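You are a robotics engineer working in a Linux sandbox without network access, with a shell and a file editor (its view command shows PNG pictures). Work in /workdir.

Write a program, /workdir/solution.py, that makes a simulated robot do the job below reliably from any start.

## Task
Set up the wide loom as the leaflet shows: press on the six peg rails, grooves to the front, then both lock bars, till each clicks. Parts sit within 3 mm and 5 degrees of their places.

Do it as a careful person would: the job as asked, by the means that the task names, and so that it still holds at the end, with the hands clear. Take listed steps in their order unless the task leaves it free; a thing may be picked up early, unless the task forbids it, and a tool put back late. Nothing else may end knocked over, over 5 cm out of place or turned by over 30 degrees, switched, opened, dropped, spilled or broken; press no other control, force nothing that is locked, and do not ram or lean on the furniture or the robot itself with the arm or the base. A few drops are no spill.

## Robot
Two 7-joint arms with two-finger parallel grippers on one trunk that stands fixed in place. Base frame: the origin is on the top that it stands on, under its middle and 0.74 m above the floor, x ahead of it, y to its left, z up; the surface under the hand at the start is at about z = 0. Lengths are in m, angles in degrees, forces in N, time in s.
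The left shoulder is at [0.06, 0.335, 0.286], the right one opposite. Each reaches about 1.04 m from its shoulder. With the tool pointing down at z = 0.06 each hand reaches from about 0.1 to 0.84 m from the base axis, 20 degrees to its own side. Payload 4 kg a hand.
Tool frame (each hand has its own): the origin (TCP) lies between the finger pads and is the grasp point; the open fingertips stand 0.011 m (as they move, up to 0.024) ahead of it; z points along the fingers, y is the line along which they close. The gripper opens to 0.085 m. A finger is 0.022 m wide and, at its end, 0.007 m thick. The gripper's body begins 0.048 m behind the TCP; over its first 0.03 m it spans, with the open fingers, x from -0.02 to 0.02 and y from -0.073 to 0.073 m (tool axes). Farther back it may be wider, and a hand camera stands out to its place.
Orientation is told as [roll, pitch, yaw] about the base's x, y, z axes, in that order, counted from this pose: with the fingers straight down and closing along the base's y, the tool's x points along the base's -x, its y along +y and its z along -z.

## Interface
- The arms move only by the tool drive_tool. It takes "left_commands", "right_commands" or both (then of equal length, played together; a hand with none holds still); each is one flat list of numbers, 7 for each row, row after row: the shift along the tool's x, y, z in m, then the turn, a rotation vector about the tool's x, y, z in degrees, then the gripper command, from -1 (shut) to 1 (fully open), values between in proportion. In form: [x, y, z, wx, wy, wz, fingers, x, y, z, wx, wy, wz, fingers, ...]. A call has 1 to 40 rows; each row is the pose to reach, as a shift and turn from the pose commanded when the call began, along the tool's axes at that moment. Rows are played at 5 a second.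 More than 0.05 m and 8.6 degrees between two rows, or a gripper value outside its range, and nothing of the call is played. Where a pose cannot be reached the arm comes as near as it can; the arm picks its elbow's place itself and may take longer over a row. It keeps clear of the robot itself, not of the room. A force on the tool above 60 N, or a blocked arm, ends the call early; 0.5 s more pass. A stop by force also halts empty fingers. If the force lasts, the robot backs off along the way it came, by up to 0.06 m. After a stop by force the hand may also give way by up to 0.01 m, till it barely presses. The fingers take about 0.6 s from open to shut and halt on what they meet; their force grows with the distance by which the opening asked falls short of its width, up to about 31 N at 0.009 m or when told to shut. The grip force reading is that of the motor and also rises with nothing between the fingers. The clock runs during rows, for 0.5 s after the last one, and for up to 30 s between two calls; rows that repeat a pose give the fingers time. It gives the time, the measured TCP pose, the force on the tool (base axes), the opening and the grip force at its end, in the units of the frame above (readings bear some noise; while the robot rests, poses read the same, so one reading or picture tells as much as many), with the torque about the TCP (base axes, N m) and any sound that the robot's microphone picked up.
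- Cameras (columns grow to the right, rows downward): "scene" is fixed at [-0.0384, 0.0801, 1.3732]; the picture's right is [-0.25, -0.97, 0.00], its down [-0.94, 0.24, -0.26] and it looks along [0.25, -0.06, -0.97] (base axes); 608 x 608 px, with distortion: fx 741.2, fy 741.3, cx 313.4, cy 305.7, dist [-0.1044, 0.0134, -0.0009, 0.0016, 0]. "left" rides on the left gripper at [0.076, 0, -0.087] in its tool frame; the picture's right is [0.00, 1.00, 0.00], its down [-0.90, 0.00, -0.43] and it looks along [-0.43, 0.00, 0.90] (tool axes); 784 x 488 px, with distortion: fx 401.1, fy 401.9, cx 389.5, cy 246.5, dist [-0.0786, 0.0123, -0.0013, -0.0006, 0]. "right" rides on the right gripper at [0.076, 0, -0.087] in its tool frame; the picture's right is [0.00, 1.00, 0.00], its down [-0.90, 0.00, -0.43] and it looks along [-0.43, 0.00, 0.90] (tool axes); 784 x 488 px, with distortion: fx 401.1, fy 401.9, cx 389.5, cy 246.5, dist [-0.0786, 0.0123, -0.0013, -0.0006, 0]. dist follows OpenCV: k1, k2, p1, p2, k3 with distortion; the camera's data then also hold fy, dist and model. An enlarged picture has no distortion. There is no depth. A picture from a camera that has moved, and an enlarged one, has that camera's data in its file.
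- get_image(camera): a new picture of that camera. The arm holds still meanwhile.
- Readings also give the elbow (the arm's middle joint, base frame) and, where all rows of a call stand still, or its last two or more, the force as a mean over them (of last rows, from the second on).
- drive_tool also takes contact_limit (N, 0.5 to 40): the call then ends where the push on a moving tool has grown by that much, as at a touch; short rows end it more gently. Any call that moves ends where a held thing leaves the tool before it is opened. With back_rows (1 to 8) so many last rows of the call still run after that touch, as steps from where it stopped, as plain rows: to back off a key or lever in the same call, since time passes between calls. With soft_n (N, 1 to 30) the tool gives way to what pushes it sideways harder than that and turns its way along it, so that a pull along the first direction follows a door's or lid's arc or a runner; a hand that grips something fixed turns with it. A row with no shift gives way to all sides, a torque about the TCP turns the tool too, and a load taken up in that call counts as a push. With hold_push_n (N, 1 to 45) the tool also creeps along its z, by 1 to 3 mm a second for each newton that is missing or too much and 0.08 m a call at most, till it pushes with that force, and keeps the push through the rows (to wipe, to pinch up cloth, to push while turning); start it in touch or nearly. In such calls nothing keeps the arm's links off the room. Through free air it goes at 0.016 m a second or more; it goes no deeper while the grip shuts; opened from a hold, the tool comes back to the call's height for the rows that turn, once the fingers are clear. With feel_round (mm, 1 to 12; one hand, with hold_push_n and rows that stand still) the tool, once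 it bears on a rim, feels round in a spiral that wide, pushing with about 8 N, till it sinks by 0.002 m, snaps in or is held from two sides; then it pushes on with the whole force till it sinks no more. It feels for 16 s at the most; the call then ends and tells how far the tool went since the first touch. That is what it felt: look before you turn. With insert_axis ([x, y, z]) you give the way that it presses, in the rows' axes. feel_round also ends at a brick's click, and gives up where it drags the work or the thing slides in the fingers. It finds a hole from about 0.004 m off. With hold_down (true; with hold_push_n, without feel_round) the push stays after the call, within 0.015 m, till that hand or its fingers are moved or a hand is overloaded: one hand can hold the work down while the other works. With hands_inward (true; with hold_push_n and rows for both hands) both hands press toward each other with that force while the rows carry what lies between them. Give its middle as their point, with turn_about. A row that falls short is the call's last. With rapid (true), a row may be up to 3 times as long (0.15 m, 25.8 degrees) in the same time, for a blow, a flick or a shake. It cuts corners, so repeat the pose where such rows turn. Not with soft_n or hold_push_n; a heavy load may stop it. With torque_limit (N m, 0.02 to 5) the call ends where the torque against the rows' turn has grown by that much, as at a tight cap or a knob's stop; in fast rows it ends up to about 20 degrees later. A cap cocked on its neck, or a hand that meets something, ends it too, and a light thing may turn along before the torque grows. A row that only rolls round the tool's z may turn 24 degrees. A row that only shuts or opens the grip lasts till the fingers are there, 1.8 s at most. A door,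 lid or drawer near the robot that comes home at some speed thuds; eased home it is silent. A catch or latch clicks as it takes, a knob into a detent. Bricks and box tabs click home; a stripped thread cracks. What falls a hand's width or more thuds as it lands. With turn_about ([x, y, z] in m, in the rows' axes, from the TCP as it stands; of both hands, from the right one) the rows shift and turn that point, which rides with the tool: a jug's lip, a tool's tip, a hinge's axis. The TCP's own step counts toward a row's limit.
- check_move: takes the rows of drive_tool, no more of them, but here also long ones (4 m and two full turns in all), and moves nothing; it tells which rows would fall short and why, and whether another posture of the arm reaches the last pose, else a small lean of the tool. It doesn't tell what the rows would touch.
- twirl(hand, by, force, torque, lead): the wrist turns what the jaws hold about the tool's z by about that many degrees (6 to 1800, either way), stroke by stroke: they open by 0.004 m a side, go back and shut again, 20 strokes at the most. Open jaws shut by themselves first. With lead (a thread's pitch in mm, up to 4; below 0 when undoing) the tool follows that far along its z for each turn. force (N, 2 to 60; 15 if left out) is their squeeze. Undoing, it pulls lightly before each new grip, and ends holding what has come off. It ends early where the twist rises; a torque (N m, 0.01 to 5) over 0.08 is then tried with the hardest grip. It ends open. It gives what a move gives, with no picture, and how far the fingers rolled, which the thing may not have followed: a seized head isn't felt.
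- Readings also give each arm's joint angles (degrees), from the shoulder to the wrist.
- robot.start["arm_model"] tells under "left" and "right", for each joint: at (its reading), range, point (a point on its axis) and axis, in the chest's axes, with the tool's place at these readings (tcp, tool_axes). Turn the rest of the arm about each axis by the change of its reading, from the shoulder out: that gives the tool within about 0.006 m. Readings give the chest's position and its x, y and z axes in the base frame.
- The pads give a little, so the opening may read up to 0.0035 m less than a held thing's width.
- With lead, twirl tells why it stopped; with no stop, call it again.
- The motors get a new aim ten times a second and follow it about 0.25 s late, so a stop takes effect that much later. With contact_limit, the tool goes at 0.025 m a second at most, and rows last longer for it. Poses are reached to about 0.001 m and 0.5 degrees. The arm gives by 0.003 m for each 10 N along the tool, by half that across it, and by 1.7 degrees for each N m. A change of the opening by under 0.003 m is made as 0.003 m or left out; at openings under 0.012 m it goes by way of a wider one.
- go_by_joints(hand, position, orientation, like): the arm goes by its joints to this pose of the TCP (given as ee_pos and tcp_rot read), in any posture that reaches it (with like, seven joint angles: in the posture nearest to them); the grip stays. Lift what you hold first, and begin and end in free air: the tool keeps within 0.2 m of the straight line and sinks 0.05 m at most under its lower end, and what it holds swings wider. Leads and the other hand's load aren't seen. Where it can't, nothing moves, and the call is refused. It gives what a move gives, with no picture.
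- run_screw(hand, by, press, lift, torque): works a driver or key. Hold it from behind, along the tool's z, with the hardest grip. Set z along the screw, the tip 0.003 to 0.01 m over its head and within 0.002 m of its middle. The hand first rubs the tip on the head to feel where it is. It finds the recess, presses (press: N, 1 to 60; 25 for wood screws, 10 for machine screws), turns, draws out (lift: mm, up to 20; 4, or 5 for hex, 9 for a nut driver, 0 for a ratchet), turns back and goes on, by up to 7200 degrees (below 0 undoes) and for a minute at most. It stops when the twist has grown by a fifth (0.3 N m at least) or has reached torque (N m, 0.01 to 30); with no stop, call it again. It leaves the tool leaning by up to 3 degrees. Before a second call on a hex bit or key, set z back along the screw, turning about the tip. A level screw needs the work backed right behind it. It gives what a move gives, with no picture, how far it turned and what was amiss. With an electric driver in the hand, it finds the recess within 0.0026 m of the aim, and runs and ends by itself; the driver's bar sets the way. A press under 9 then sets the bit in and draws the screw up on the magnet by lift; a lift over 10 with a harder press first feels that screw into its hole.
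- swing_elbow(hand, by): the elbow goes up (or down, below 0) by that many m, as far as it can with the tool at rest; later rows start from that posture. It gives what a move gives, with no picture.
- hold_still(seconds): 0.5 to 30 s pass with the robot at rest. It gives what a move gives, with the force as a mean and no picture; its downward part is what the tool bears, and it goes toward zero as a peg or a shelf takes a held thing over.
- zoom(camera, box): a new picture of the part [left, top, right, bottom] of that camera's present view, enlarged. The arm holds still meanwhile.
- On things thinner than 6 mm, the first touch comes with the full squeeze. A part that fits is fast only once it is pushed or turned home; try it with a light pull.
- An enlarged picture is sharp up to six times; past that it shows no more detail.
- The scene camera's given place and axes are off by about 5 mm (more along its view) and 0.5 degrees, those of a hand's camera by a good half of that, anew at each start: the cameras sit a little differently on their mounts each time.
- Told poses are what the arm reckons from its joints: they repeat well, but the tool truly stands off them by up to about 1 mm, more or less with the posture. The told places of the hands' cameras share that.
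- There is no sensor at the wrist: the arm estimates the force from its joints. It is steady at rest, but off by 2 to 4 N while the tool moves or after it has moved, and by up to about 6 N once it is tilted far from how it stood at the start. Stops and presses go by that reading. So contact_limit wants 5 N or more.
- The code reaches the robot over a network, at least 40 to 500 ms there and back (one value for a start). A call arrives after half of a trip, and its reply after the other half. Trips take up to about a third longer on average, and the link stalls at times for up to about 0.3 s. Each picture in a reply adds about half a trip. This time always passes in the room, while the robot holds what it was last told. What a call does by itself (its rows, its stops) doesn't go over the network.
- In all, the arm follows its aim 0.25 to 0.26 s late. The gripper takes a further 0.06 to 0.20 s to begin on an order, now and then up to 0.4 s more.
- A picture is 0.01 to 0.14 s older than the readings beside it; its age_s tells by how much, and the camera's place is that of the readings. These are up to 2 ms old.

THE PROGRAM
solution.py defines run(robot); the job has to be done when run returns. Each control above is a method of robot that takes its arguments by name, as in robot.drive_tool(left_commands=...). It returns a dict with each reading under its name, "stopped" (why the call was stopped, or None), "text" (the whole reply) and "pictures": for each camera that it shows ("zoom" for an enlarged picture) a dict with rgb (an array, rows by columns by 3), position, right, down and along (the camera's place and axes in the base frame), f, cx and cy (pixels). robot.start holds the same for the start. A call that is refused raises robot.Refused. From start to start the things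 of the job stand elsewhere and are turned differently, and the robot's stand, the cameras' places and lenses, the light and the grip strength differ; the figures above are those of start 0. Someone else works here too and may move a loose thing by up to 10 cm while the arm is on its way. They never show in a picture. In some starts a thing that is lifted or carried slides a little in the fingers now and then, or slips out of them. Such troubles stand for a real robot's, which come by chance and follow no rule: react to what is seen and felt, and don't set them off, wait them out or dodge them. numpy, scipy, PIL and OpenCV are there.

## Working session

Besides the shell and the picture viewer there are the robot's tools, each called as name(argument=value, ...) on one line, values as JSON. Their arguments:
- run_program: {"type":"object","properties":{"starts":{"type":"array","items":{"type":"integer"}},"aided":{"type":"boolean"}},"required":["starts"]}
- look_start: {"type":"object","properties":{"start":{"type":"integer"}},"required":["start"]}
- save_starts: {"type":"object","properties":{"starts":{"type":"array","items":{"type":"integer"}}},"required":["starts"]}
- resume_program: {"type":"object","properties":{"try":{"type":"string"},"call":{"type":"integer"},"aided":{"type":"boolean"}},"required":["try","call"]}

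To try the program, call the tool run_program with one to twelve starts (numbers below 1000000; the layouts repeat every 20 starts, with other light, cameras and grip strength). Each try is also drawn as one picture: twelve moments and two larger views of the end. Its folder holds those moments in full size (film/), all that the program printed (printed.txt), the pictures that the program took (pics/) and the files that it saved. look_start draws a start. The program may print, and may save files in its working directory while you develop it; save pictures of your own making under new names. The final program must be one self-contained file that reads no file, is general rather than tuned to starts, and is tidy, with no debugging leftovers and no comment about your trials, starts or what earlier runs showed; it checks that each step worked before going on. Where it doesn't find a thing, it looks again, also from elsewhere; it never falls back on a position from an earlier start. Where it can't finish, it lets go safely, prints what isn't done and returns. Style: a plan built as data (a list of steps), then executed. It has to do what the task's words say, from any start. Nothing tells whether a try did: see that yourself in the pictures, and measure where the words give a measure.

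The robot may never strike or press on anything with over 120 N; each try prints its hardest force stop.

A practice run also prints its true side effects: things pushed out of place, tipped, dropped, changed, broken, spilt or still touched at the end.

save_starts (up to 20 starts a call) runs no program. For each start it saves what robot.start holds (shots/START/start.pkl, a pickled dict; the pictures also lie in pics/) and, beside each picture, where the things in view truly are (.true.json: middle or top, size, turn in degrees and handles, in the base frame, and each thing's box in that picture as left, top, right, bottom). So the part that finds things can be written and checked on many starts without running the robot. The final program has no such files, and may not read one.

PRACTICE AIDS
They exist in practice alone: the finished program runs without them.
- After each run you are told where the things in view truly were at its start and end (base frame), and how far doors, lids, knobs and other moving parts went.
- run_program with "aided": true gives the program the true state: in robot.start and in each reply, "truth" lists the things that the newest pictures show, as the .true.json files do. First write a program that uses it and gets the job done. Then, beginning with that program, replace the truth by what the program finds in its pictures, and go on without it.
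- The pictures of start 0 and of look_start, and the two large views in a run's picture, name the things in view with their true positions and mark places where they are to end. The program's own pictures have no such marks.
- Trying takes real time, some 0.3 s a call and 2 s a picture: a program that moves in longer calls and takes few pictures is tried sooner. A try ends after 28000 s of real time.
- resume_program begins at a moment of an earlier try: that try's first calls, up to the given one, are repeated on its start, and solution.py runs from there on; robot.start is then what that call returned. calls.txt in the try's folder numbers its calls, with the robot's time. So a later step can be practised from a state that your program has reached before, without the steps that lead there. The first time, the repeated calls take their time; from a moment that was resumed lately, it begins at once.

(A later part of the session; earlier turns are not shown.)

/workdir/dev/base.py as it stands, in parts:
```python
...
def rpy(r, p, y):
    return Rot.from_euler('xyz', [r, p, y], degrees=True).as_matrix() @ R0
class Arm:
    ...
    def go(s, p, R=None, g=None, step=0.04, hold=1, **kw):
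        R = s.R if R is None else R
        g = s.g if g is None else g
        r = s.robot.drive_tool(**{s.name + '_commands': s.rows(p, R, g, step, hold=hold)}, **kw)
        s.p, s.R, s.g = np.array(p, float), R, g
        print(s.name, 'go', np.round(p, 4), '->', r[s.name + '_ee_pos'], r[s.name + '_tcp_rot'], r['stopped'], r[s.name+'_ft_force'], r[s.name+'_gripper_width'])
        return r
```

```bash
cd /workdir; python3 -c "
import pickle,numpy as np,cv2
S=pickle.load(open('runs/003_start0/S.pkl','rb'))
for k,r in S.items():
    m=r['move']
    print(k,m['right_ee_pos'],m['right_tcp_rot'],m['right_joint angles'],m['right_elbow'],m.get('right joints allow a turn about the tool\'s z of'))
print(S['plate4']['move']['text'][:400]); print(S['railB']['move']['text'][:500]);print(list(S['plate4'].keys()))
print([l for l in S['plate4']['move']['text'].split('\n')][-6:])
"
```

```text
plate0 [0.296, -0.0184, 0.1597] [0.0, -0.1, 0.0] [16.4, 31.6, -52.4, 108.5, 30.6, 55.0, 97.0] [0.2691, -0.2771, 0.6469] [360.0, -120.0]
plate1 [0.2955, -0.0177, 0.1096] [0.0, -0.1, 0.0] [20.3, 36.2, -47.5, 112.3, 36.3, 47.6, 92.1] [0.2922, -0.252, 0.6279] [360.0, -110.0]
plate2 [0.2932, -0.0105, 0.1496] [0.0, -0.3, 44.8] [12.6, 38.7, -63.2, 108.6, 40.9, 58.8, 131.2] [0.3142, -0.282, 0.6181] [360.0, -70.0]
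plate3 [0.2861, -0.0076, 0.1404] [0.1, 0.0, 90.1] [10.5, 46.5, -73.0, 109.2, 50.1, 64.7, 166.5] [0.3579, -0.2851, 0.5802] [360.0, -30.0]
plate4 [0.2789, -0.0105, 0.1478] [0.0, 0.0, 127.0] [17.8, 87.8, -120.2, 110.0, 76.5, 117.3, 175.3] [0.4649, -0.2159, 0.307] [360.0, 0.0]
plate5 [0.2778, -0.0113, 0.1478] [0.0, 0.1, 127.5] [17.9, 87.7, -120.2, 110.3, 76.3, 117.3, 175.4] [0.464, -0.2149, 0.308] [360.0, 0.0]
plate6 [0.2918, -0.0132, 0.1256] [0.0, 14.7, 37.7] [11.3, 72.2, -91.7, 96.4, 58.2, 94.6, 109.2] [0.4531, -0.263, 0.4211] [360.0, -70.0]
plate7 [0.29, -0.0267, 0.1546] [0.0, 20.1, -52.4] [-11.9, 57.1, -87.7, 114.4, 48.6, 58.1, 34.4] [0.4002, -0.4129, 0.5202] [290.0, -170.0]
railA [0.1553, -0.1725, 0.1211] [-0.2, 0.2, 4.1] [-7.1, 30.1, -88.1, 144.9, 45.7, 44.2, 67.1] [0.2619, -0.367, 0.6529] [280.0, -130.0]
railB [0.1526, -0.1719, 0.1212] [-0.2, 0.1, 4.0] [-6.3, 29.7, -88.0, 145.0, 45.4, 44.0, 66.4] [0.2609, -0.3642, 0.6541] [280.0, -150.0]
railC [0.1479, -0.1717, 0.1221] [-0.6, 0.2, 4.0] [-5.2, 29.4, -88.1, 144.9, 44.5, 44.2, 65.8] [0.2589, -0.36, 0.6561] [280.0, -150.0]
barA [0.2768, -0.2951, 0.148] [-0.7, 0.3, 4.0] [-54.2, 41.9, -98.2, 136.7, 48.8, 62.3, 108.8] [0.2109, -0.562, 0.603] [340.0, -110.0]
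barB [0.2622, -0.2736, 0.1476] [-0.3, -0.6, -85.9] [-51.4, 16.2, -78.4, 138.0, 24.8, 41.9, 48.5] [0.121, -0.423, 0.692] [250.0, -210.0]
railD [0.246, -0.1848, 0.1472] [-0.2, -0.5, -86.0] [-19.3, 17.1, -68.2, 134.4, 24.4, 42.2, 27.3] [0.1679, -0.3781, 0.69] [230.0, -220.0]
railE [0.278, -0.1624, 0.1463] [0.3, -0.6, -131.2] [-3.1, 17.2, -49.4, 128.7, 20.0, 42.3, -11.3] [0.179, -0.344, 0.6892] [190.0, -260.0]
clock: 15.3
left_ee_pos: [0.3801, 0.3593, 0.2805]
left_tcp_rot: [0.1, 0.2, 29.9]
left_ft_force: [0.4, -0.9, 0.7]
left_ft_torque: [0.37, -0.06, -0.03]
left_gripper_width: 0.0851
left_finger_force: 0.1
left_joint angles: [-39.9, 6.3, -37.8, 106.5, 4.1, 68.7, 150.9]
left_elbow: [0.088, 0.362, 0.704]
right_ee_pos: [0.2789, -0.0105, 0.1478]
right_tcp_rot: [0.0, 0.0, 127.0]
right_ft_force: [0.8, 0.9, 0.
clock: 30.5
left_ee_pos: [0.3801, 0.3591, 0.2802]
left_tcp_rot: [0.0, 0.2, 29.9]
left_ft_force: [0.3, -0.7, 0.8]
left_ft_torque: [0.36, -0.07, -0.03]
left_gripper_width: 0.0851
left_finger_force: 0.1
left_joint angles: [-39.9, 6.3, -37.8, 106.5, 4.1, 68.7, 150.9]
left_elbow: [0.0879, 0.3621, 0.7042]
right_ee_pos: [0.1526, -0.1719, 0.1212]
right_tcp_rot: [-0.2, 0.1, 4.0]
right_ft_force: [-0.1, -1.0, 0.3]
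right_ft_torque: [0.2, -0.13, 0.0]
right_gripper_width: 0.0851
right_finger_force: 0.0
right_
['stopped', 'text', 'taken', 'pictures', 'move']
['right_joint angles: [17.8, 87.8, -120.2, 110.0, 76.5, 117.3, 175.3]', 'right_elbow: [0.4649, -0.2159, 0.307]', 'right hand out of reach, approached as far as the arm can: row 6 (row 6: joint 6, 7 at its end (1 is at the shoulder); short by 0.002 m and 8.0 degrees)', "right joints allow a turn about the tool's z of: [360.0, 0.0]", 'chest position: [-0.0001, -0.0, 0.2858]', 'chest axes: [[1.0, 0.0, 0.0], [0.0, 1.0, 0.0], [0.0, 0.0, 1.0]]']
```

```bash
cd /workdir; cat dev/base.py > solution.py; cat >> solution.py <<'EOF'
def run(robot):
    L, Rr = Arm(robot, 'left'), Arm(robot, 'right')
    S = {}
    def snap(a, tag, r0):
        r = robot.get_image(camera=a.name); r['move'] = {k: v for k, v in r0.items() if k != 'truth'}; S[tag] = r; return r
    def zoom(a, tag, box):
        r = robot.zoom(camera=a.name, box=box); S[tag] = r; return r
    L.go([0.38, 0.36, 0.28], rpy(0, 0, 30))
    c = np.array([0.286, -0.018, 0.0])
    for i, (yaw, z, pitch) in enumerate([(0, 0.16, 0), (0, 0.10, 0), (45, 0.13, 0), (-45, 0.15, 0), (-90, 0.12, 0), (-135, 0.15, 0), (-180, 0.13, 0)]):
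        R = rpy(0, pitch, yaw)
        r = Rr.go(c + [0, 0, z] - 0.01 * R[:, 0], R, hold=3)
        snap(Rr, f'plate{i}', r)
    r = Rr.go([0.33, -0.215, 0.12], rpy(0, 0, -135), hold=3)
    r = Rr.go([0.33, -0.215, 0.09], rpy(0, 0, -90), hold=3); snap(Rr, 'railA', r)
    r = Rr.go([0.33, -0.28, 0.075], rpy(0, 0, -90), hold=3); snap(Rr, 'railB', r)
    zoom(Rr, 'zB', [200, 20, 590, 270])
    r = Rr.go([0.33, -0.345, 0.075], rpy(0, 0, -90), hold=3); snap(Rr, 'railC', r)
    r = Rr.go([0.33, -0.20, 0.065], rpy(0, 0, -90), hold=3); snap(Rr, 'railF', r)
    r = Rr.go([0.462, -0.283, 0.10], rpy(0, 0, -90), hold=3); snap(Rr, 'barA', r)
    r = Rr.go([0.44, -0.283, 0.09], rpy(0, 0, 0), hold=3); snap(Rr, 'barB', r)
    r = Rr.go([0.35, -0.293, 0.10], rpy(0, 0, 0), hold=3); snap(Rr, 'railD', r)
    r = Rr.go([0.33, -0.26, 0.10], rpy(0, 0, -45), hold=3); snap(Rr, 'railE', r)
    r = Rr.go([0.35, -0.28, 0.13], rpy(0, 0, -180), hold=3); snap(Rr, 'railG', r)
    for g in [0.0, -0.5, -0.7, -1]:
        r = Rr.go([0.35, -0.28, 0.13], g=g, hold=4); snap(Rr, f'grip{g}', r)
    print(robot.check_move(right_commands=[0, 0, -0.1, 0, 0, 30, 1, 0, 1.0, -0.1, 0, 0, 30, 1]))
    t = r['clock']
    r = robot.go_by_joints(hand='right', position=[0.286, -0.018, 0.13], orientation=[0, 0, 0], like=[16.4, 31.6, -52.4, 108.5, 30.6, 55.0, 97.0])
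    print(t, r['text'])
    pickle.dump(S, open('S.pkl', 'wb'))
EOF
```

```text
(no output)
```

run_program(starts=[0])

```text
start 0: the program ran to its end; ended at 68 s after 45 calls; force stops 0; side effects: none; picture: runs/004_start0/film.png
truly, at the start (base frame, m): wide loom plate middle [0.286, -0.018, 0.017], turned -95.0 degrees; pink peg rail middle [0.308, 0.177, 0.019], turned -93.0 degrees; blue peg rail middle [0.316, 0.307, 0.019], turned -93.0 degrees; pink peg rail middle [0.33, -0.293, 0.014], turned -100.0 degrees; blue peg rail middle [0.312, 0.242, 0.019], turned -93.0 degrees; pink peg rail middle [0.33, -0.215, 0.019], turned -91.0 degrees; blue peg rail middle [0.327, -0.345, 0.019], turned -91.0 degrees; purple lock bar middle [0.445, 0.234, 0.021], turned -93.0 degrees; purple lock bar middle [0.462, -0.283, 0.021], turned -91.0 degrees; wide loom leaflet middle [0.606, -0.05, 0.133], turned -91.0 degrees; right rail board middle [0.357, -0.281, 0.004], turned -91.0 degrees; left rail board middle [0.34, 0.24, 0.004], turned -93.0 degrees
truly, at the end (base frame, m): wide loom plate middle [0.286, -0.018, 0.017], turned -95.0 degrees; pink peg rail middle [0.308, 0.177, 0.019], turned -93.0 degrees; blue peg rail middle [0.316, 0.307, 0.019], turned -93.0 degrees; pink peg rail middle [0.33, -0.293, 0.014], turned -100.0 degrees; blue peg rail middle [0.312, 0.242, 0.019], turned -93.0 degrees; pink peg rail middle [0.33, -0.215, 0.019], turned -91.0 degrees; blue peg rail middle [0.327, -0.345, 0.019], turned -91.0 degrees; purple lock bar middle [0.445, 0.234, 0.021], turned -93.0 degrees; purple lock bar middle [0.462, -0.283, 0.021], turned -91.0 degrees; left rail board middle [0.34, 0.24, 0.004], turned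 -93.0 degrees; right rail board middle [0.357, -0.281, 0.004], turned -91.0 degrees; yellow tie-dyed t-shirt middle [0.306, 0.521, 0.034], its own corners (two of the hem, then the upper outer ends) [[0.385, 0.529, 0.002], [0.314, 0.518, 0.001], [0.257, 0.619, 0.001], [0.36, 0.445, 0.001]], the middle of its top edge [0.218, 0.545, 0.008], 20% lying open; wide loom leaflet middle [0.606, -0.05, 0.133], turned -91.0 degrees
0.0, -1.3] 0.0851
right go [ 0.33  -0.215  0.09 ] -> [0.33, -0.215, 0.0898] [-0.2, 0.1, -90.1] None [0.8, 0.4, 0.4] 0.0851
right go [ 0.33  -0.28   0.075] -> [0.3301, -0.2801, 0.0749] [-0.1, 0.1, -90.1] None [1.3, -0.8, -0.8] 0.0851
right go [ 0.33  -0.345  0.075] -> [0.3303, -0.3452, 0.075] [-0.1, 0.1, -90.1] None [0.3, 0.6, -0.2] 0.0851
right go [ 0.33  -0.2    0.065] -> [0.3303, -0.1998, 0.0649] [-0.2, 0.1, -90.1] None [1.0, -0.4, -0.6] 0.0851
right go [ 0.462 -0.283  0.1  ] -> [0.4623, -0.2831, 0.1003] [-0.1, 0.1, -90.1] None [0.1, -0.2, -0.6] 0.0851
right go [ 0.44  -0.283  0.09 ] -> [0.4404, -0.2829, 0.0899] [0.0, -0.1, 0.2] None [-0.2, -0.8, 0.6] 0.0851
right go [ 0.35  -0.293  0.1  ] -> [0.3501, -0.2926, 0.1] [-0.1, -0.1, 0.2] None [0.8, -1.0, -0.2] 0.0851
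right go [ 0.33 -0.26  0.1 ] -> [0.3306, -0.2599, 0.1003] [0.0, -0.1, -45.0] None [0.7, -0.2, -0.9] 0.0851
right go [ 0.35 -0.28  0.13] -> [0.3502, -0.2801, 0.13] [0.1, -0.2, 180.0] None [0.5, 0.3, 1.0] 0.0851
right go [ 0.35 -0.28  0.13] -> [0.3502, -0.2801, 0.1299] [0.1, -0.2, -180.0] None [0.4, 0.3, 1.2] 0.0433
right go [ 0.35 -0.28  0.13] -> [0.3502, -0.2801, 0.1298] [0.1, -0.2, -180.0] None [0.4, 0.3, 1.0] 0.0211
right go [ 0.35 -0.28  0.13] -> [0.3502, -0.2801, 0.1298] [0.1, -0.2, -180.0] None [0.5, 0.2, 1.0] 0.0133
right go [ 0.35 -0.28  0.13] -> [0.3502, -0.2801, 0.1298] [0.1, -0.2, -180.0] None [0.5, 0.1, 1.0] 0.0
{'stopped': None, 'text': 'right hand would fall short: row 2 (row 2: joint 4 at its end (1 is at the shoulder); short by 0.322 m and 0.0 degrees; no clear posture reaches the last pose from here)', 'right hand would fall short': 'row 2 (row 2: joint 4 at its end (1 is at the shoulder); short by 0.322 m and 0.0 degrees; no clear posture reaches the last pose from here)', 'pictures': {}}
60.7 clock: 67.8
left_ee_pos: [0.3803, 0.3596, 0.2805]
left_tcp_rot: [0.0, 0.2, 29.8]
left_ft_force: [0.2, -1.0, 0.7]
left_ft_torque: [0.28, -0.09, -0.08]
left_gripper_width: 0.0851
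left_finger_force: 0.1
left_joint angles: [-39.9, 6.3, -37.8, 106.5, 4.1, 68.7, 151.1]
left_elbow: [0.088, 0.3631, 0.7039]
right_ee_pos: [0.2859, -0.0176, 0.1299]
right_tcp_rot: [-0.2, -0.1, 0.0]
right_ft_force: [0.6, -0.4, 0.0]
right_ft_torque: [0.1, -0.01, 0.0]
right_gripper_width: 0.0
right_finger_force: 23.5
right_joint angles: [19.2, 34.1, -50.6, 111.7, 34.4, 50.6, 92.1]
right_elbow: [0.2809, -0.2611, 0.6369]
chest position: [-0.0001, -0.0, 0.2858]
chest axes: [[1.0, 0.0, 0.0], [0.0, 1.0, 0.0], [0.0, 0.0, 1.0]]
```

```bash
cd /workdir; python3 -c "
import pickle,numpy as np,cv2
S=pickle.load(open('runs/004_start0/S.pkl','rb'))
def im(k):
    p=S[k]['pictures']; return list(p.values())[0]['rgb'][:,:,::-1]
cv2.imwrite('v/a.png',np.vstack([np.hstack([im('railB'),im('zB')]),np.hstack([im('railC'),im('barA')]),np.hstack([im('barB'),im('grip-0.7')])]))
for k,r in S.items():
    if 'move' in r:
        m=r['move']
        print(k,m['clock'],m['right_ee_pos'],m['right_tcp_rot'],m['right_joint angles'],m['right_elbow'])
"
```

```text
plate0 5.2 [0.2959, -0.0182, 0.1599] [0.0, -0.1, 0.0] [16.4, 31.5, -52.4, 108.5, 30.5, 55.0, 97.0] [0.2688, -0.2769, 0.6469]
plate1 7.2 [0.2961, -0.0177, 0.0996] [0.0, -0.1, 0.0] [21.0, 37.1, -46.5, 112.8, 37.5, 46.2, 91.1] [0.2959, -0.247, 0.6239]
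plate2 10.0 [0.2937, -0.0107, 0.1301] [-0.1, -0.1, 44.9] [14.0, 40.4, -61.1, 109.9, 43.1, 56.4, 129.5] [0.323, -0.2739, 0.61]
plate3 14.0 [0.2931, -0.0244, 0.1497] [0.1, 0.1, -45.0] [23.6, 27.5, -39.8, 110.8, 22.8, 49.6, 59.8] [0.238, -0.26, 0.661]
plate4 16.8 [0.2864, -0.0277, 0.1199] [-0.1, 0.2, -89.9] [33.7, 27.1, -25.8, 114.6, 16.9, 41.8, 20.3] [0.221, -0.23, 0.6619]
plate5 19.6 [0.2795, -0.0252, 0.1502] [-0.1, 0.0, -134.8] [42.3, 21.9, -15.2, 112.9, 7.7, 46.1, -16.6] [0.1789, -0.2289, 0.6771]
plate6 22.4 [0.276, -0.0182, 0.1301] [-0.1, 0.1, 179.9] [52.5, 23.5, -3.3, 114.2, 2.0, 42.2, -57.1] [0.1661, -0.2, 0.672]
railA 27.8 [0.33, -0.215, 0.0898] [-0.2, 0.1, -90.1] [-6.3, 26.2, -37.6, 130.9, 30.5, 31.6, 34.9] [0.24, -0.357, 0.6651]
railB 29.8 [0.3301, -0.2801, 0.0749] [-0.1, 0.1, -90.1] [-17.0, 26.7, -35.0, 135.1, 34.5, 26.9, 43.2] [0.2361, -0.3899, 0.6629]
railC 32.2 [0.3303, -0.3452, 0.075] [-0.1, 0.1, -90.1] [-31.3, 26.6, -35.9, 135.7, 35.5, 26.8, 55.8] [0.215, -0.4321, 0.6638]
railF 34.6 [0.3303, -0.1998, 0.0649] [-0.2, 0.1, -90.1] [1.5, 29.7, -31.4, 131.3, 34.3, 27.0, 29.1] [0.2659, -0.3309, 0.6531]
barA 37.0 [0.4623, -0.2831, 0.1003] [-0.1, 0.1, -90.1] [-19.2, 35.2, -37.1, 110.2, 29.5, 44.5, 55.3] [0.2841, -0.4151, 0.6319]
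barB 41.0 [0.4404, -0.2829, 0.0899] [0.0, -0.1, 0.2] [-32.0, 44.4, -59.7, 114.7, 50.4, 51.7, 124.7] [0.302, -0.491, 0.5899]
railD 43.2 [0.3501, -0.2926, 0.1] [-0.1, -0.1, 0.2] [-39.2, 36.2, -65.3, 130.1, 49.7, 44.9, 119.3] [0.2429, -0.4911, 0.629]
railE 46.0 [0.3306, -0.2599, 0.1003] [0.0, -0.1, -45.0] [-25.8, 27.9, -52.8, 132.4, 39.1, 36.5, 78.3] [0.2301, -0.4211, 0.6598]
railG 51.1 [0.3502, -0.2801, 0.13] [0.1, -0.2, 180.0] [-5.6, 16.2, -18.4, 128.1, 8.5, 37.0, -18.9] [0.1741, -0.3471, 0.6909]
grip0.0 53.5 [0.3502, -0.2801, 0.1299] [0.1, -0.2, -180.0] [-5.7, 16.2, -18.4, 128.1, 8.5, 37.0, -18.9] [0.1741, -0.3471, 0.6909]
grip-0.5 55.8 [0.3502, -0.2801, 0.1298] [0.1, -0.2, -180.0] [-5.7, 16.2, -18.4, 128.1, 8.5, 37.0, -18.9] [0.1741, -0.3471, 0.6909]
grip-0.7 58.4 [0.3502, -0.2801, 0.1298] [0.1, -0.2, -180.0] [-5.6, 16.2, -18.4, 128.1, 8.5, 37.0, -18.9] [0.1741, -0.3471, 0.69]
grip-1 60.7 [0.3502, -0.2801, 0.1298] [0.1, -0.2, -180.0] [-5.6, 16.2, -18.4, 128.1, 8.5, 37.0, -18.9] [0.1741, -0.3471, 0.69]
```

View /workdir/v/a.png

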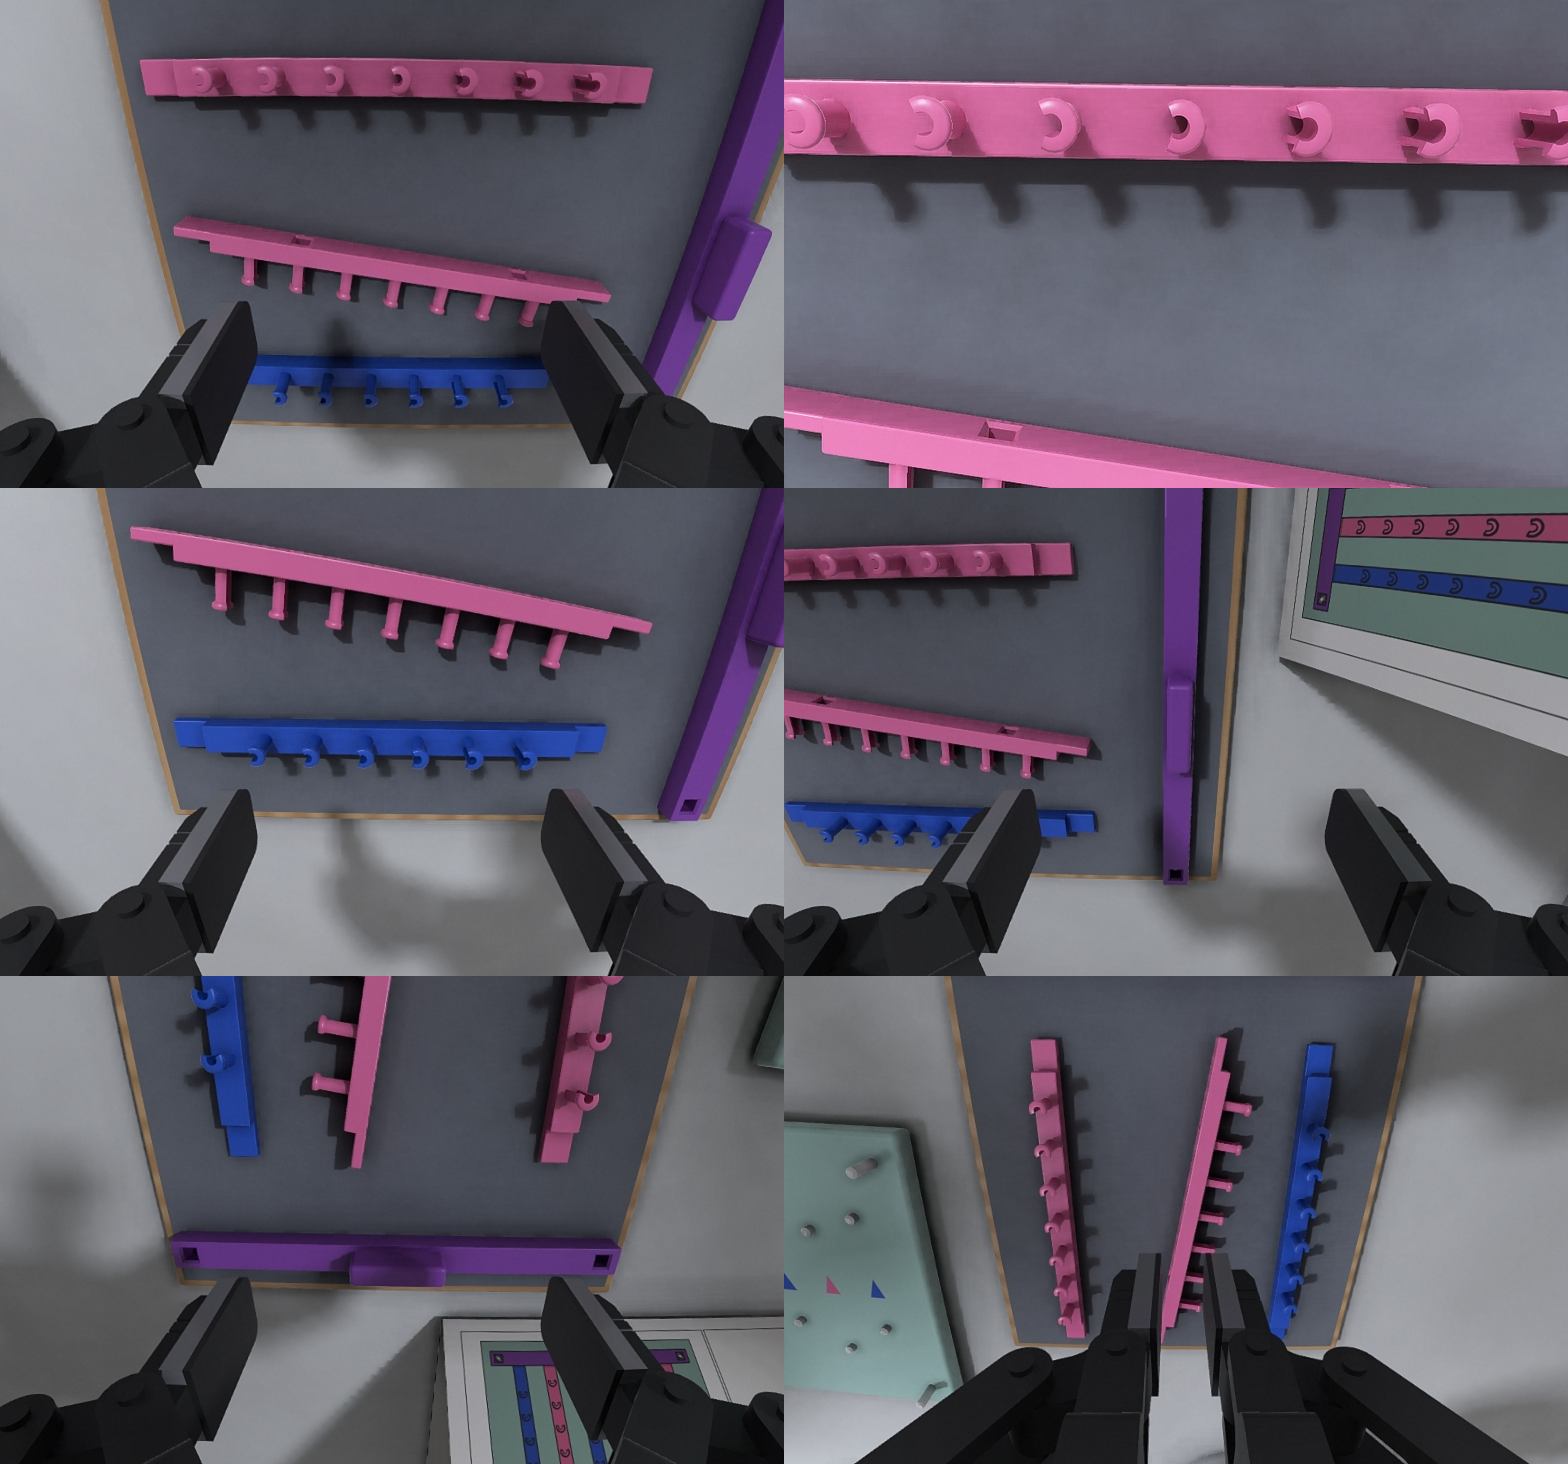

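```bash
cd /workdir; cat > dev/cam.py <<'EOF'
import numpy as np, cv2, pickle
from scipy.spatial.transform import Rotation as Rot
class View:
    def __init__(s, pic):
        s.rgb = pic['rgb']; s.pos = np.array(pic['position'], float)
        A = np.array([pic['right'], pic['down'], pic['along']], float).T
        u, _, vt = np.linalg.svd(A); s.R = u @ vt
        s.K = np.array([[pic['f'], 0, pic['cx']], [0, pic.get('fy', pic['f']), pic['cy']], [0, 0, 1.0]])
        s.dist = np.array(pic.get('dist', np.zeros(5)), float)
    def project(s, P, R=None, pos=None):
        R = s.R if R is None else R; pos = s.pos if pos is None else pos
        q = (np.asarray(P) - pos) @ R
        x, y = q[..., 0] / q[..., 2], q[..., 1] / q[..., 2]
        k1, k2, p1, p2, k3 = s.dist; r2 = x * x + y * y
        g = 1 + r2 * (k1 + r2 * (k2 + r2 * k3))
        return np.stack([s.K[0, 0] * (x * g + 2 * p1 * x * y + p2 * (r2 + 2 * x * x)) + s.K[0, 2], s.K[1, 1] * (y * g + p1 * (r2 + 2 * y * y) + 2 * p2 * x * y) + s.K[1, 2]], -1)
    def ortho(s, O, U, V, ur, vr, mm):
        u = np.arange(ur[0], ur[1], mm) / 1000; v = np.arange(vr[0], vr[1], mm) / 1000
        P = O + u[None, :, None] * U + v[:, None, None] * V
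        m = s.project(P).astype(np.float32)
        return cv2.remap(s.rgb, m[..., 0], m[..., 1], cv2.INTER_CUBIC)
def views(f):
    S = pickle.load(open(f, 'rb'))
    return {k: View(list(r['pictures'].values())[0]) for k, r in S.items()}
EOF
cat > dev/m1.py <<'EOF'
import sys; sys.path.insert(0,'dev')
from cam import *
from scipy.optimize import least_squares
V=views('runs/004_start0/S.pkl')
# plate frame: x right (as seen from the front), y to the back
a=np.radians(-95); X=np.array([np.cos(a),np.sin(a),0]); Y=np.array([-np.sin(a),np.cos(a),0]); O=np.array([.286,-.018,.015])
ims=[]
for k in ['plate0','plate1','plate4','plate6']:
    im=V[k].ortho(O,X,-Y,(-120,120),(-110,110),0.4)
    for t in range(-120,120,20):
        cv2.line(im,(int((t+120)/.4),0),(int((t+120)/.4),8),(255,255,0)); cv2.line(im,(0,int((t+110)/.4)),(8,int((t+110)/.4)),(255,255,0))
    ims.append(im)
cv2.imwrite('v/a.png',np.vstack([np.hstack(ims[:2]),np.hstack(ims[2:])])[:,:,::-1])
# triangles
for k in ['plate0','plate1','plate4','plate6']:
    im=V[k].ortho(O,X,Y,(-120,120),(-110,110),0.1).astype(float)
    m=((im[...,0]-im[...,1]>20)|(im[...,2]-im[...,1]>40)).astype(np.uint8)
    n,l,st,c=cv2.connectedComponentsWithStats(m)
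    print(k,[ (round(c[i,0]*.1-120,1),round(c[i,1]*.1-110,1),round(st[i,2]*.1,1),round(st[i,1]*.1-110,1),round((st[i,1]+st[i,3])*.1-110,1)) for i in np.argsort(c[:,0]) if 3000<st[i,4]<12000 and abs(c[i,1]*.1-110)<20].__repr__().replace('np.float64',''))
EOF
python3 dev/m1.py
```

```text
plate0 [((-79.2), (-6.7), (9.0), (-11.5), (1.4)), ((-48.5), (-6.5), (8.7), (-11.0), (1.3)), ((-18.0), (-6.2), (9.0), (-10.9), (2.0)), ((12.6), (-6.0), (8.3), (-10.3), (1.7)), ((43.1), (-5.6), (8.9), (-10.3), (2.6)), ((73.7), (-5.4), (8.5), (-9.8), (2.3))]
plate1 [((-79.3), (-6.1), (9.3), (-10.9), (2.4)), ((-48.6), (-5.9), (9.0), (-10.5), (2.5)), ((-17.8), (-5.6), (9.3), (-10.4), (2.9)), ((12.9), (-5.4), (8.8), (-9.9), (2.7)), ((43.6), (-5.0), (9.2), (-9.8), (3.5)), ((74.3), (-4.8), (8.9), (-9.3), (3.3))]
plate4 [((-81.3), (0.9), (9.5), (-3.9), (9.7)), ((-50.6), (1.2), (9.1), (-3.5), (9.8)), ((-19.9), (1.5), (9.3), (-3.3), (10.1)), ((10.7), (1.7), (8.8), (-2.9), (9.6)), ((41.3), (2.0), (9.2), (-2.7), (10.3)), ((71.9), (2.1), (7.8), (-2.1), (9.4))]
plate6 [((-74.1), (3.2), (9.1), (-1.6), (11.6)), ((-43.5), (3.4), (8.7), (-1.2), (11.5)), ((-12.8), (3.7), (9.2), (-1.1), (12.2)), ((17.8), (4.0), (8.5), (-0.5), (11.9)), ((48.4), (4.3), (9.2), (-0.5), (12.7)), ((79.1), (4.5), (8.6), (0.0), (12.4))]
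```

View /workdir/v/a.png

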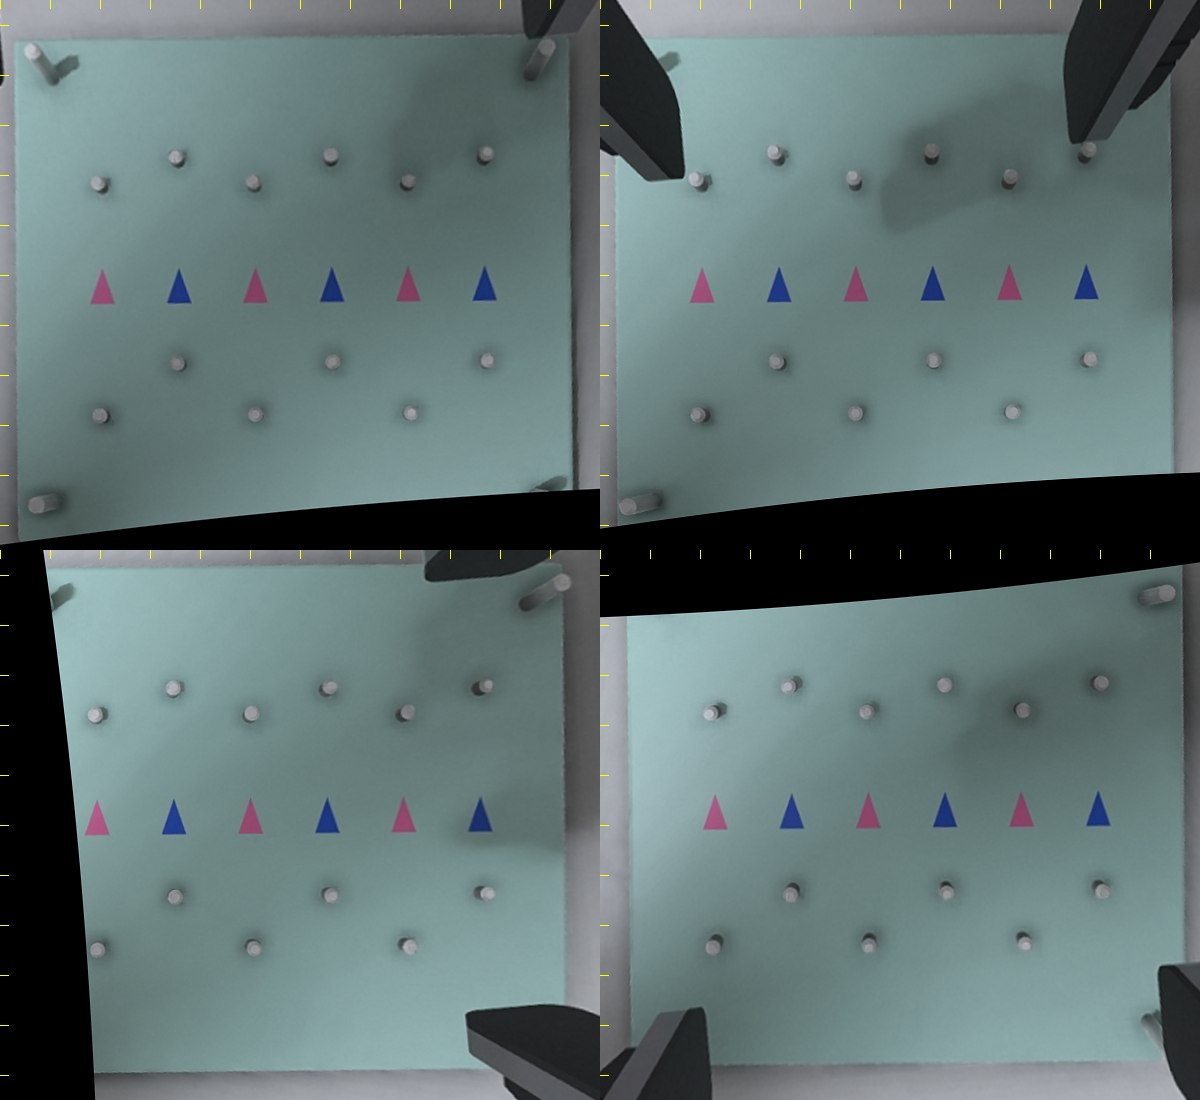

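```bash
cd /workdir; cat > dev/vis0.py <<'EOF'
import numpy as np, cv2, pickle
from scipy.spatial.transform import Rotation as Rot
from scipy.optimize import least_squares
MM=1e-3
def rigid(R=np.eye(3), p=(0,0,0)):
    T=np.eye(4); T[:3,:3]=R; T[:3,3]=p; return T
def twist(x): return rigid(Rot.from_rotvec(x[3:6]).as_matrix(), x[:3])
def apply(T,P): return np.asarray(P)@T[:3,:3].T+T[:3,3]
inv=np.linalg.inv
def box(x,y,z): return np.array([[a,b,c] for a in x for b in y for c in z])*MM
def prism(x,y,rings,n=12):
    t=np.arange(n)*2*np.pi/n
    return np.vstack([np.c_[x+r*np.cos(t),y+r*np.sin(t),np.full(n,z)] for r,z in rings])*MM
class View:
    def __init__(s,pic,gain=np.ones(3)):
        A=np.array([pic['right'],pic['down'],pic['along']],float).T
        u,_,vt=np.linalg.svd(A); s.told=rigid(u@vt,pic['position'])
        K=np.array([[pic['f'],0,pic['cx']],[0,pic.get('fy',pic['f']),pic['cy']],[0,0,1.0]])
        h,w=pic['rgb'].shape[:2]; pad=24 if 'dist' in pic else 0
        s.K=K+[[0,0,pad],[0,0,pad],[0,0,0]]; s.size=(w+2*pad,h+2*pad)
        mx,my=cv2.initUndistortRectifyMap(K,np.array(pic.get('dist',np.zeros(5)),float),None,s.K,s.size,cv2.CV_32FC1)
        s.rgb=cv2.remap(pic['rgb'].astype(np.float32)*gain.astype(np.float32),mx,my,cv2.INTER_LINEAR)
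        s.valid=(mx>1)&(mx<w-2)&(my>1)&(my<h-2)
        r,g,b=cv2.split(cv2.GaussianBlur(s.rgb,(0,0),0.7)); t=r+g+b+30
        a,b=(r-g)/t,(b-g)/t; hue=np.degrees(np.arctan2(b,a))%360; ch=np.hypot(a,b)
        s.mask={'pink':(hue>5)&(hue<42)&(ch>.11),'purple':(hue>=42)&(hue<85)&(ch>.16),'blue':(hue>=85)&(hue<135)&(ch>.18),'mint':(hue>150)&(hue<235)&(a<-.04)}
        s.mask['grey']=~s.mask['mint']&(ch<.08)
    def pixels(s,q): return q[...,:2]/q[...,2:]*[s.K[0,0],s.K[1,1]]+s.K[:2,2]
def sample(img,uv,how=cv2.INTER_NEAREST):
    return cv2.remap(img,uv[...,0].astype(np.float32),uv[...,1].astype(np.float32),how)
def outline(view,solids,T,gap=2.5):
    """solids: list of (colour, verts). returns index info"""
    hulls=[];out=[];off=0
    for k,(c,V) in enumerate(solids):
        q=apply(T,V)
        if q[:,2].min()>0.02:
            uv=view.pixels(q); h=cv2.convexHull(uv.astype(np.float32),returnPoints=False,clockwise=False).ravel()
            a,b=uv[h],uv[np.roll(h,-1)]; L=np.linalg.norm(b-a,axis=1)+1e-9
            n=np.c_[(b-a)[:,1],-(b-a)[:,0]]/L[:,None]
            hulls.append((k,c,n,(n*a).sum(1)))
            S=np.cumsum(L); d=np.arange(gap/2,S[-1],gap); e=np.searchsorted(S,d); t=1-(S[e]-d)/L[e]
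            za,zb=q[h[e],2],q[np.roll(h,-1)[e],2]; t3=t*za/(t*za+(1-t)*zb)
            out.append(np.c_[np.full(len(e),k),off+h[e],off+np.roll(h,-1)[e],t3,a[e]+t[:,None]*(b-a)[e],n[e]])
        off+=len(V)
    O=np.vstack(out); cols=np.array([c for c,_ in solids])[O[:,0].astype(int)]
    keep=np.ones(len(O),bool)
    for k,c,n,d in hulls:
        for reach in (1.0,3.0):
            inside=((O[:,4:6]+reach*O[:,6:8])@n.T<d+0.5).all(1)
            keep&=~(inside&(O[:,0]!=k)&(cols==c))
    keep&=sample(view.valid.view(np.uint8),O[None,:,4:6])[0]>0
    return O[keep],cols[keep]
def edges(view,O,cols,reach):
    d=np.arange(-reach-3,reach+3.01,0.5); uv=O[:,None,4:6]+d[None,:,None]*O[:,None,6:8]
    B=np.zeros(uv.shape[:2])
    for c in set(cols): B[cols==c]=sample(view.mask[c].view(np.uint8),uv[cols==c])
    ok=sample(view.valid.view(np.uint8),uv)>0
    C=np.c_[np.zeros(len(B)),np.cumsum(B,1)]; k=np.arange(6,len(d)-6)
    good=(B[:,k]>0)&(B[:,k+1]==0)&(C[:,k+1]-C[:,k-3]>=4)&(C[:,k+6]-C[:,k+1]==0)&ok[:,k+6]&ok[:,k-6]
    best=k[np.where(good,np.abs(d[k]),1e3).argmin(1)]; found=good.any(1)
    P=sample(view.rgb,uv,cv2.INTER_LINEAR)[np.arange(len(B))[:,None],best[:,None]+np.arange(-4,6)]
    a,b=P[:,:2].mean(1),P[:,-2:].mean(1)
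    cover=np.clip(np.einsum('nkc,nc->nk',P[:,2:-2]-b[:,None],a-b)/(((a-b)**2).sum(1)[:,None]+1),0,1)
    shift=d[best]-1.25+0.5*cover.sum(1)
    return O[:,4:6]+shift[:,None]*O[:,6:8],found
EOF
cat > dev/m2.py <<'EOF'
import sys; sys.path.insert(0,'dev')
from vis0 import *
S=pickle.load(open('runs/004_start0/S.pkl','rb'))
V={k:View(list(r['pictures'].values())[0]) for k,r in S.items()}
for v in V.values():
    h,w=v.valid.shape; m=np.ones((h,w),np.uint8)
    cv2.fillPoly(m,[np.array([[235,315],[290,315],[290,400],[250,540],[0,540],[0,420],[120,410]]),np.array([[555,315],[610,315],[710,410],[832,420],[832,540],[590,540],[555,400]])],0); v.valid&=m>0
def cpeg(y,rings,cut,n=9):
    t=np.linspace(-cut,np.pi+cut,n)
    return np.vstack([np.c_[r*np.cos(t),y+r*np.sin(t),np.full(n,z)] for r,z in rings])*MM
D=dict(pitch=30,tw=5,t0=-5,t1=9,p1=40,p0=-50,b1=50,b0=-30,sr=3,sh=5,px=95,py=82,pr=3,ph=18,hx=110,hy=100,hx0=110,hy0=100,th=15,
  rw=6,rl=89,bl=76,tab=4,bh=9,pp=20,stem=2.5,head=3.5,hz=21,top=23,cut=.5,
  Bl=102,Bw=7,Bh=12,Hl=20,Hw=5,Hh=26)
def plate(d):
    s=[]
    for i in range(6):
        x=(i-2.5)*d['pitch'];c=['pink','blue'][i%2]
        s.append((c,np.array([[x-d['tw'],d['t0'],0],[x+d['tw'],d['t0'],0],[x,d['t1'],0]])*MM))
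        for y in ((d['p1'],d['p0']),(d['b1'],d['b0']))[i%2]: s.append(('grey',prism(x,y,[(d['sr'],0),(d['sr'],d['sh']-1),(d['sr']-1,d['sh'])])))
    for x in(-1,1):
        for y in(-1,1): s.append(('grey',prism(x*d['px'],y*d['py'],[(d['pr'],0),(d['pr'],d['ph']-1),(d['pr']-1,d['ph'])])))
    s.append(('mint',box((-d['hx'],d['hx']),(-d['hy0'],d['hy']),(-d['th'],-.5))))
    return s
def rail(d,c):
    w=d['rw'];s=[box((-w,w),(-d['rl'],d['rl']),(0,d['tab'])),box((-w,w),(-d['bl'],d['bl']),(0,d['bh']))]
    n=7 if c=='pink' else 6
    for i in range(n):
        y=(i-(n-1)/2)*d['pp']
        s+=[cpeg(y,[(d['stem'],d['bh']),(d['stem'],d['top'])],d['cut']),cpeg(y,[(d['head'],d['hz']),(d['head'],d['top']-.4)],d['cut'])]
    return [(c,v) for v in s]
def bar(d): return [('purple',box((-d['Bl'],d['Bl']),(-d['Bw'],d['Bw']),(0,d['Bh']))),('purple',box((-d['Hl'],d['Hl']),(-d['Hw'],d['Hw']),(d['Bh'],d['Hh'])))]
def pose(x,y,z,yaw,roll=0): return rigid(Rot.from_euler('z',yaw,degrees=True).as_matrix()@Rot.from_euler('y',roll,degrees=True).as_matrix(),(x,y,z))
RV=['railA','railB','railC','railF','railD','railE','railG','barB']
objs=[('plate',plate,[.286,-.018,.015,-95],0,[f'plate{i}' for i in range(7)]),
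 ('p',lambda d:rail(d,'pink'),[.33,-.215,.008,-91],0,RV+['zB']),('b',lambda d:rail(d,'blue'),[.327,-.345,.008,-91],0,RV),
 ('l',lambda d:rail(d,'pink'),[.332,-.2817,.014,-100],90,RV),('bar',bar,[.462,-.283,.008,-91],0,['barA','barB','railC','railD','railB'])]
names=list(D)
x=np.r_[np.zeros(6),np.concatenate([np.array(o[2])*[1e3,1e3,1e3,1] for o in objs]),[D[n] for n in names],np.zeros(6*len(V))]
x0=x.copy(); sig=np.r_[[5]*3,[.5]*3,[30,30,2,30]*len(objs),[3]*len(names),[.4,.4,.4,.07,.07,.07]*len(V)]
vk=list(V)
def tw(v): return twist(np.r_[v[:3]*MM,np.radians(v[3:])])
def unpack(x):
    d=dict(zip(names,x[6+4*len(objs):]))
    e=x[6+4*len(objs)+len(names):].reshape(-1,6)
    cams={k:inv(V[k].told@tw(x[:6])@tw(e[i])) for i,k in enumerate(vk)}
    return d,cams,[pose(*(x[6+4*i:9+4*i]*MM),x[9+4*i],o[3]) for i,o in enumerate(objs)]
for it,reach in enumerate([16,10,6,4,3,3]):
    d,cams,T=unpack(x);obs=[]
    for i,o in enumerate(objs):
        so=o[1](d)
        for k in o[4]:
            O,c=outline(V[k],so,cams[k]@T[i],3)
            if it<2: m=c!='grey';O,c=O[m],c[m]
            if not len(O): continue
            uv,f=edges(V[k],O,c,reach);obs.append((i,k,O[f],uv[f],c[f],f.mean()))
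    def res(x,split=False):
        d,cams,T=unpack(x);W=[np.vstack([v for _,v in o[1](d)]) for o in objs];r=[]
        for i,k,O,uv,c,_ in obs:
            P=W[i][O[:,1].astype(int)]*(1-O[:,3:4])+W[i][O[:,2].astype(int)]*O[:,3:4]
            r.append(((V[k].pixels(apply(cams[k]@T[i],P))-uv)*O[:,6:8]).sum(1)*np.where(c=='mint',.3,1))
        if split: return r
        r=np.concatenate(r); s=reach/5
        return np.r_[np.sign(r)*s*np.sqrt(np.log1p((r/s)**2)),(x-x0)/sig]
    x=least_squares(res,x,max_nfev=5).x
d,cams,T=unpack(x)
print('cam',x[:6].round(2));print(x[6:6+4*len(objs)].reshape(-1,4).round(2));print({k:round(float(v),2) for k,v in d.items()})
print(x[6+4*len(objs)+len(names):].reshape(-1,6)[:8].round(2))
for o,r in zip(obs,res(x,True)):
    if o[0]==0 or o[1]=='railB': print(objs[o[0]][0],o[1],len(r),round(o[5],2),{str(c):round(float(r[o[4]==c].std()),2) for c in set(o[4])})
ims=[]
for k,b in [('plate1',(150,20,700,400)),('railC',(130,20,700,400)),('zB',None),('barB',(170,130,700,400))]:
    im=cv2.resize(V[k].rgb,None,fx=2,fy=2).clip(0,255).astype(np.uint8)
    for i,o in enumerate(objs):
        if k in o[4]:
            O,c=outline(V[k],o[1](d),cams[k]@T[i],1.5)
            for u in O[:,4:6]: im[int(u[1]*2+1),int(u[0]*2+1)]=(255,255,0)
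    b=b or (234,60,784,480); im=im[b[1]*2:b[3]*2,b[0]*2:b[2]*2]; ims.append(cv2.resize(im,(900,int(900*im.shape[0]/im.shape[1])),interpolation=cv2.INTER_AREA))
H=max(ims[0].shape[0]+ims[3].shape[0],ims[1].shape[0]+ims[2].shape[0]);o=np.zeros((H,1800,3),np.uint8)
a=np.vstack([ims[0],ims[3]]);b=np.vstack(ims[1:3]);o[:len(a),:900]=a;o[:len(b),900:]=b
cv2.imwrite('v/a.png',o[:,:,::-1])
EOF
time python3 dev/m2.py
```

```text
cam [-2.6   3.03  5.06 -0.21 -0.13  0.08]
[[ 286.31  -18.04   15.58  -94.58]
 [ 329.92 -216.15    8.04  -90.93]
 [ 327.69 -346.37    7.92  -90.98]
 [ 331.04 -282.92   14.08 -100.06]
 [ 462.17 -283.5     7.78  -90.93]]
{'pitch': 30.09, 'tw': 4.74, 't0': -5.9, 't1': 8.04, 'p1': 40.04, 'p0': -50.17, 'b1': 50.08, 'b0': -30.07, 'sr': 2.65, 'sh': 5.16, 'px': 94.18, 'py': 83.24, 'pr': 3.11, 'ph': 16.75, 'hx': 109.24, 'hy': 99.0, 'hx0': 110.0, 'hy0': 99.4, 'th': 15.0, 'rw': 5.9, 'rl': 88.83, 'bl': 74.73, 'tab': 3.82, 'bh': 8.53, 'pp': 20.03, 'stem': 3.19, 'head': 3.87, 'hz': 20.92, 'top': 22.79, 'cut': 0.58, 'Bl': 102.24, 'Bw': 7.05, 'Bh': 10.3, 'Hl': 19.6, 'Hw': 4.19, 'Hh': 25.3}
[[-0.07 -0.12  0.09 -0.01  0.   -0.01]
 [ 0.17 -0.02 -0.16 -0.   -0.01 -0.01]
 [ 0.08 -0.09 -0.01 -0.03  0.03  0.  ]
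 [ 0.08  0.1   0.02 -0.03  0.01  0.  ]
 [ 0.04 -0.09 -0.04 -0.02 -0.01  0.01]
 [ 0.09 -0.03  0.05 -0.05  0.02 -0.  ]
 [ 0.12 -0.01 -0.04 -0.04  0.02  0.02]
 [-0.05  0.33  0.23 -0.02  0.03  0.  ]]
plate plate0 575 0.93 {'blue': 0.12, 'pink': 0.15, 'grey': 0.9, 'mint': 0.11}
plate plate1 650 0.94 {'blue': 0.15, 'pink': 0.17, 'grey': 0.82, 'mint': 0.13}
plate plate2 694 0.91 {'blue': 0.09, 'pink': 0.13, 'grey': 0.94, 'mint': 0.14}
plate plate3 657 0.92 {'blue': 0.16, 'pink': 0.16, 'grey': 0.89, 'mint': 0.17}
plate plate4 602 0.93 {'blue': 0.16, 'pink': 0.16, 'grey': 0.94, 'mint': 0.11}
plate plate5 672 0.94 {'blue': 0.18, 'pink': 0.23, 'grey': 0.88, 'mint': 0.18}
plate plate6 610 0.96 {'blue': 0.14, 'pink': 0.17, 'grey': 0.92, 'mint': 0.1}
p railB 536 1.0 {'pink': 0.46}
b railB 368 0.99 {'blue': 0.55}
l railB 546 0.99 {'pink': 0.7}
bar railB 240 0.98 {'purple': 0.19}
real	0m33.606s
user	0m41.237s
sys	0m0.682s
```

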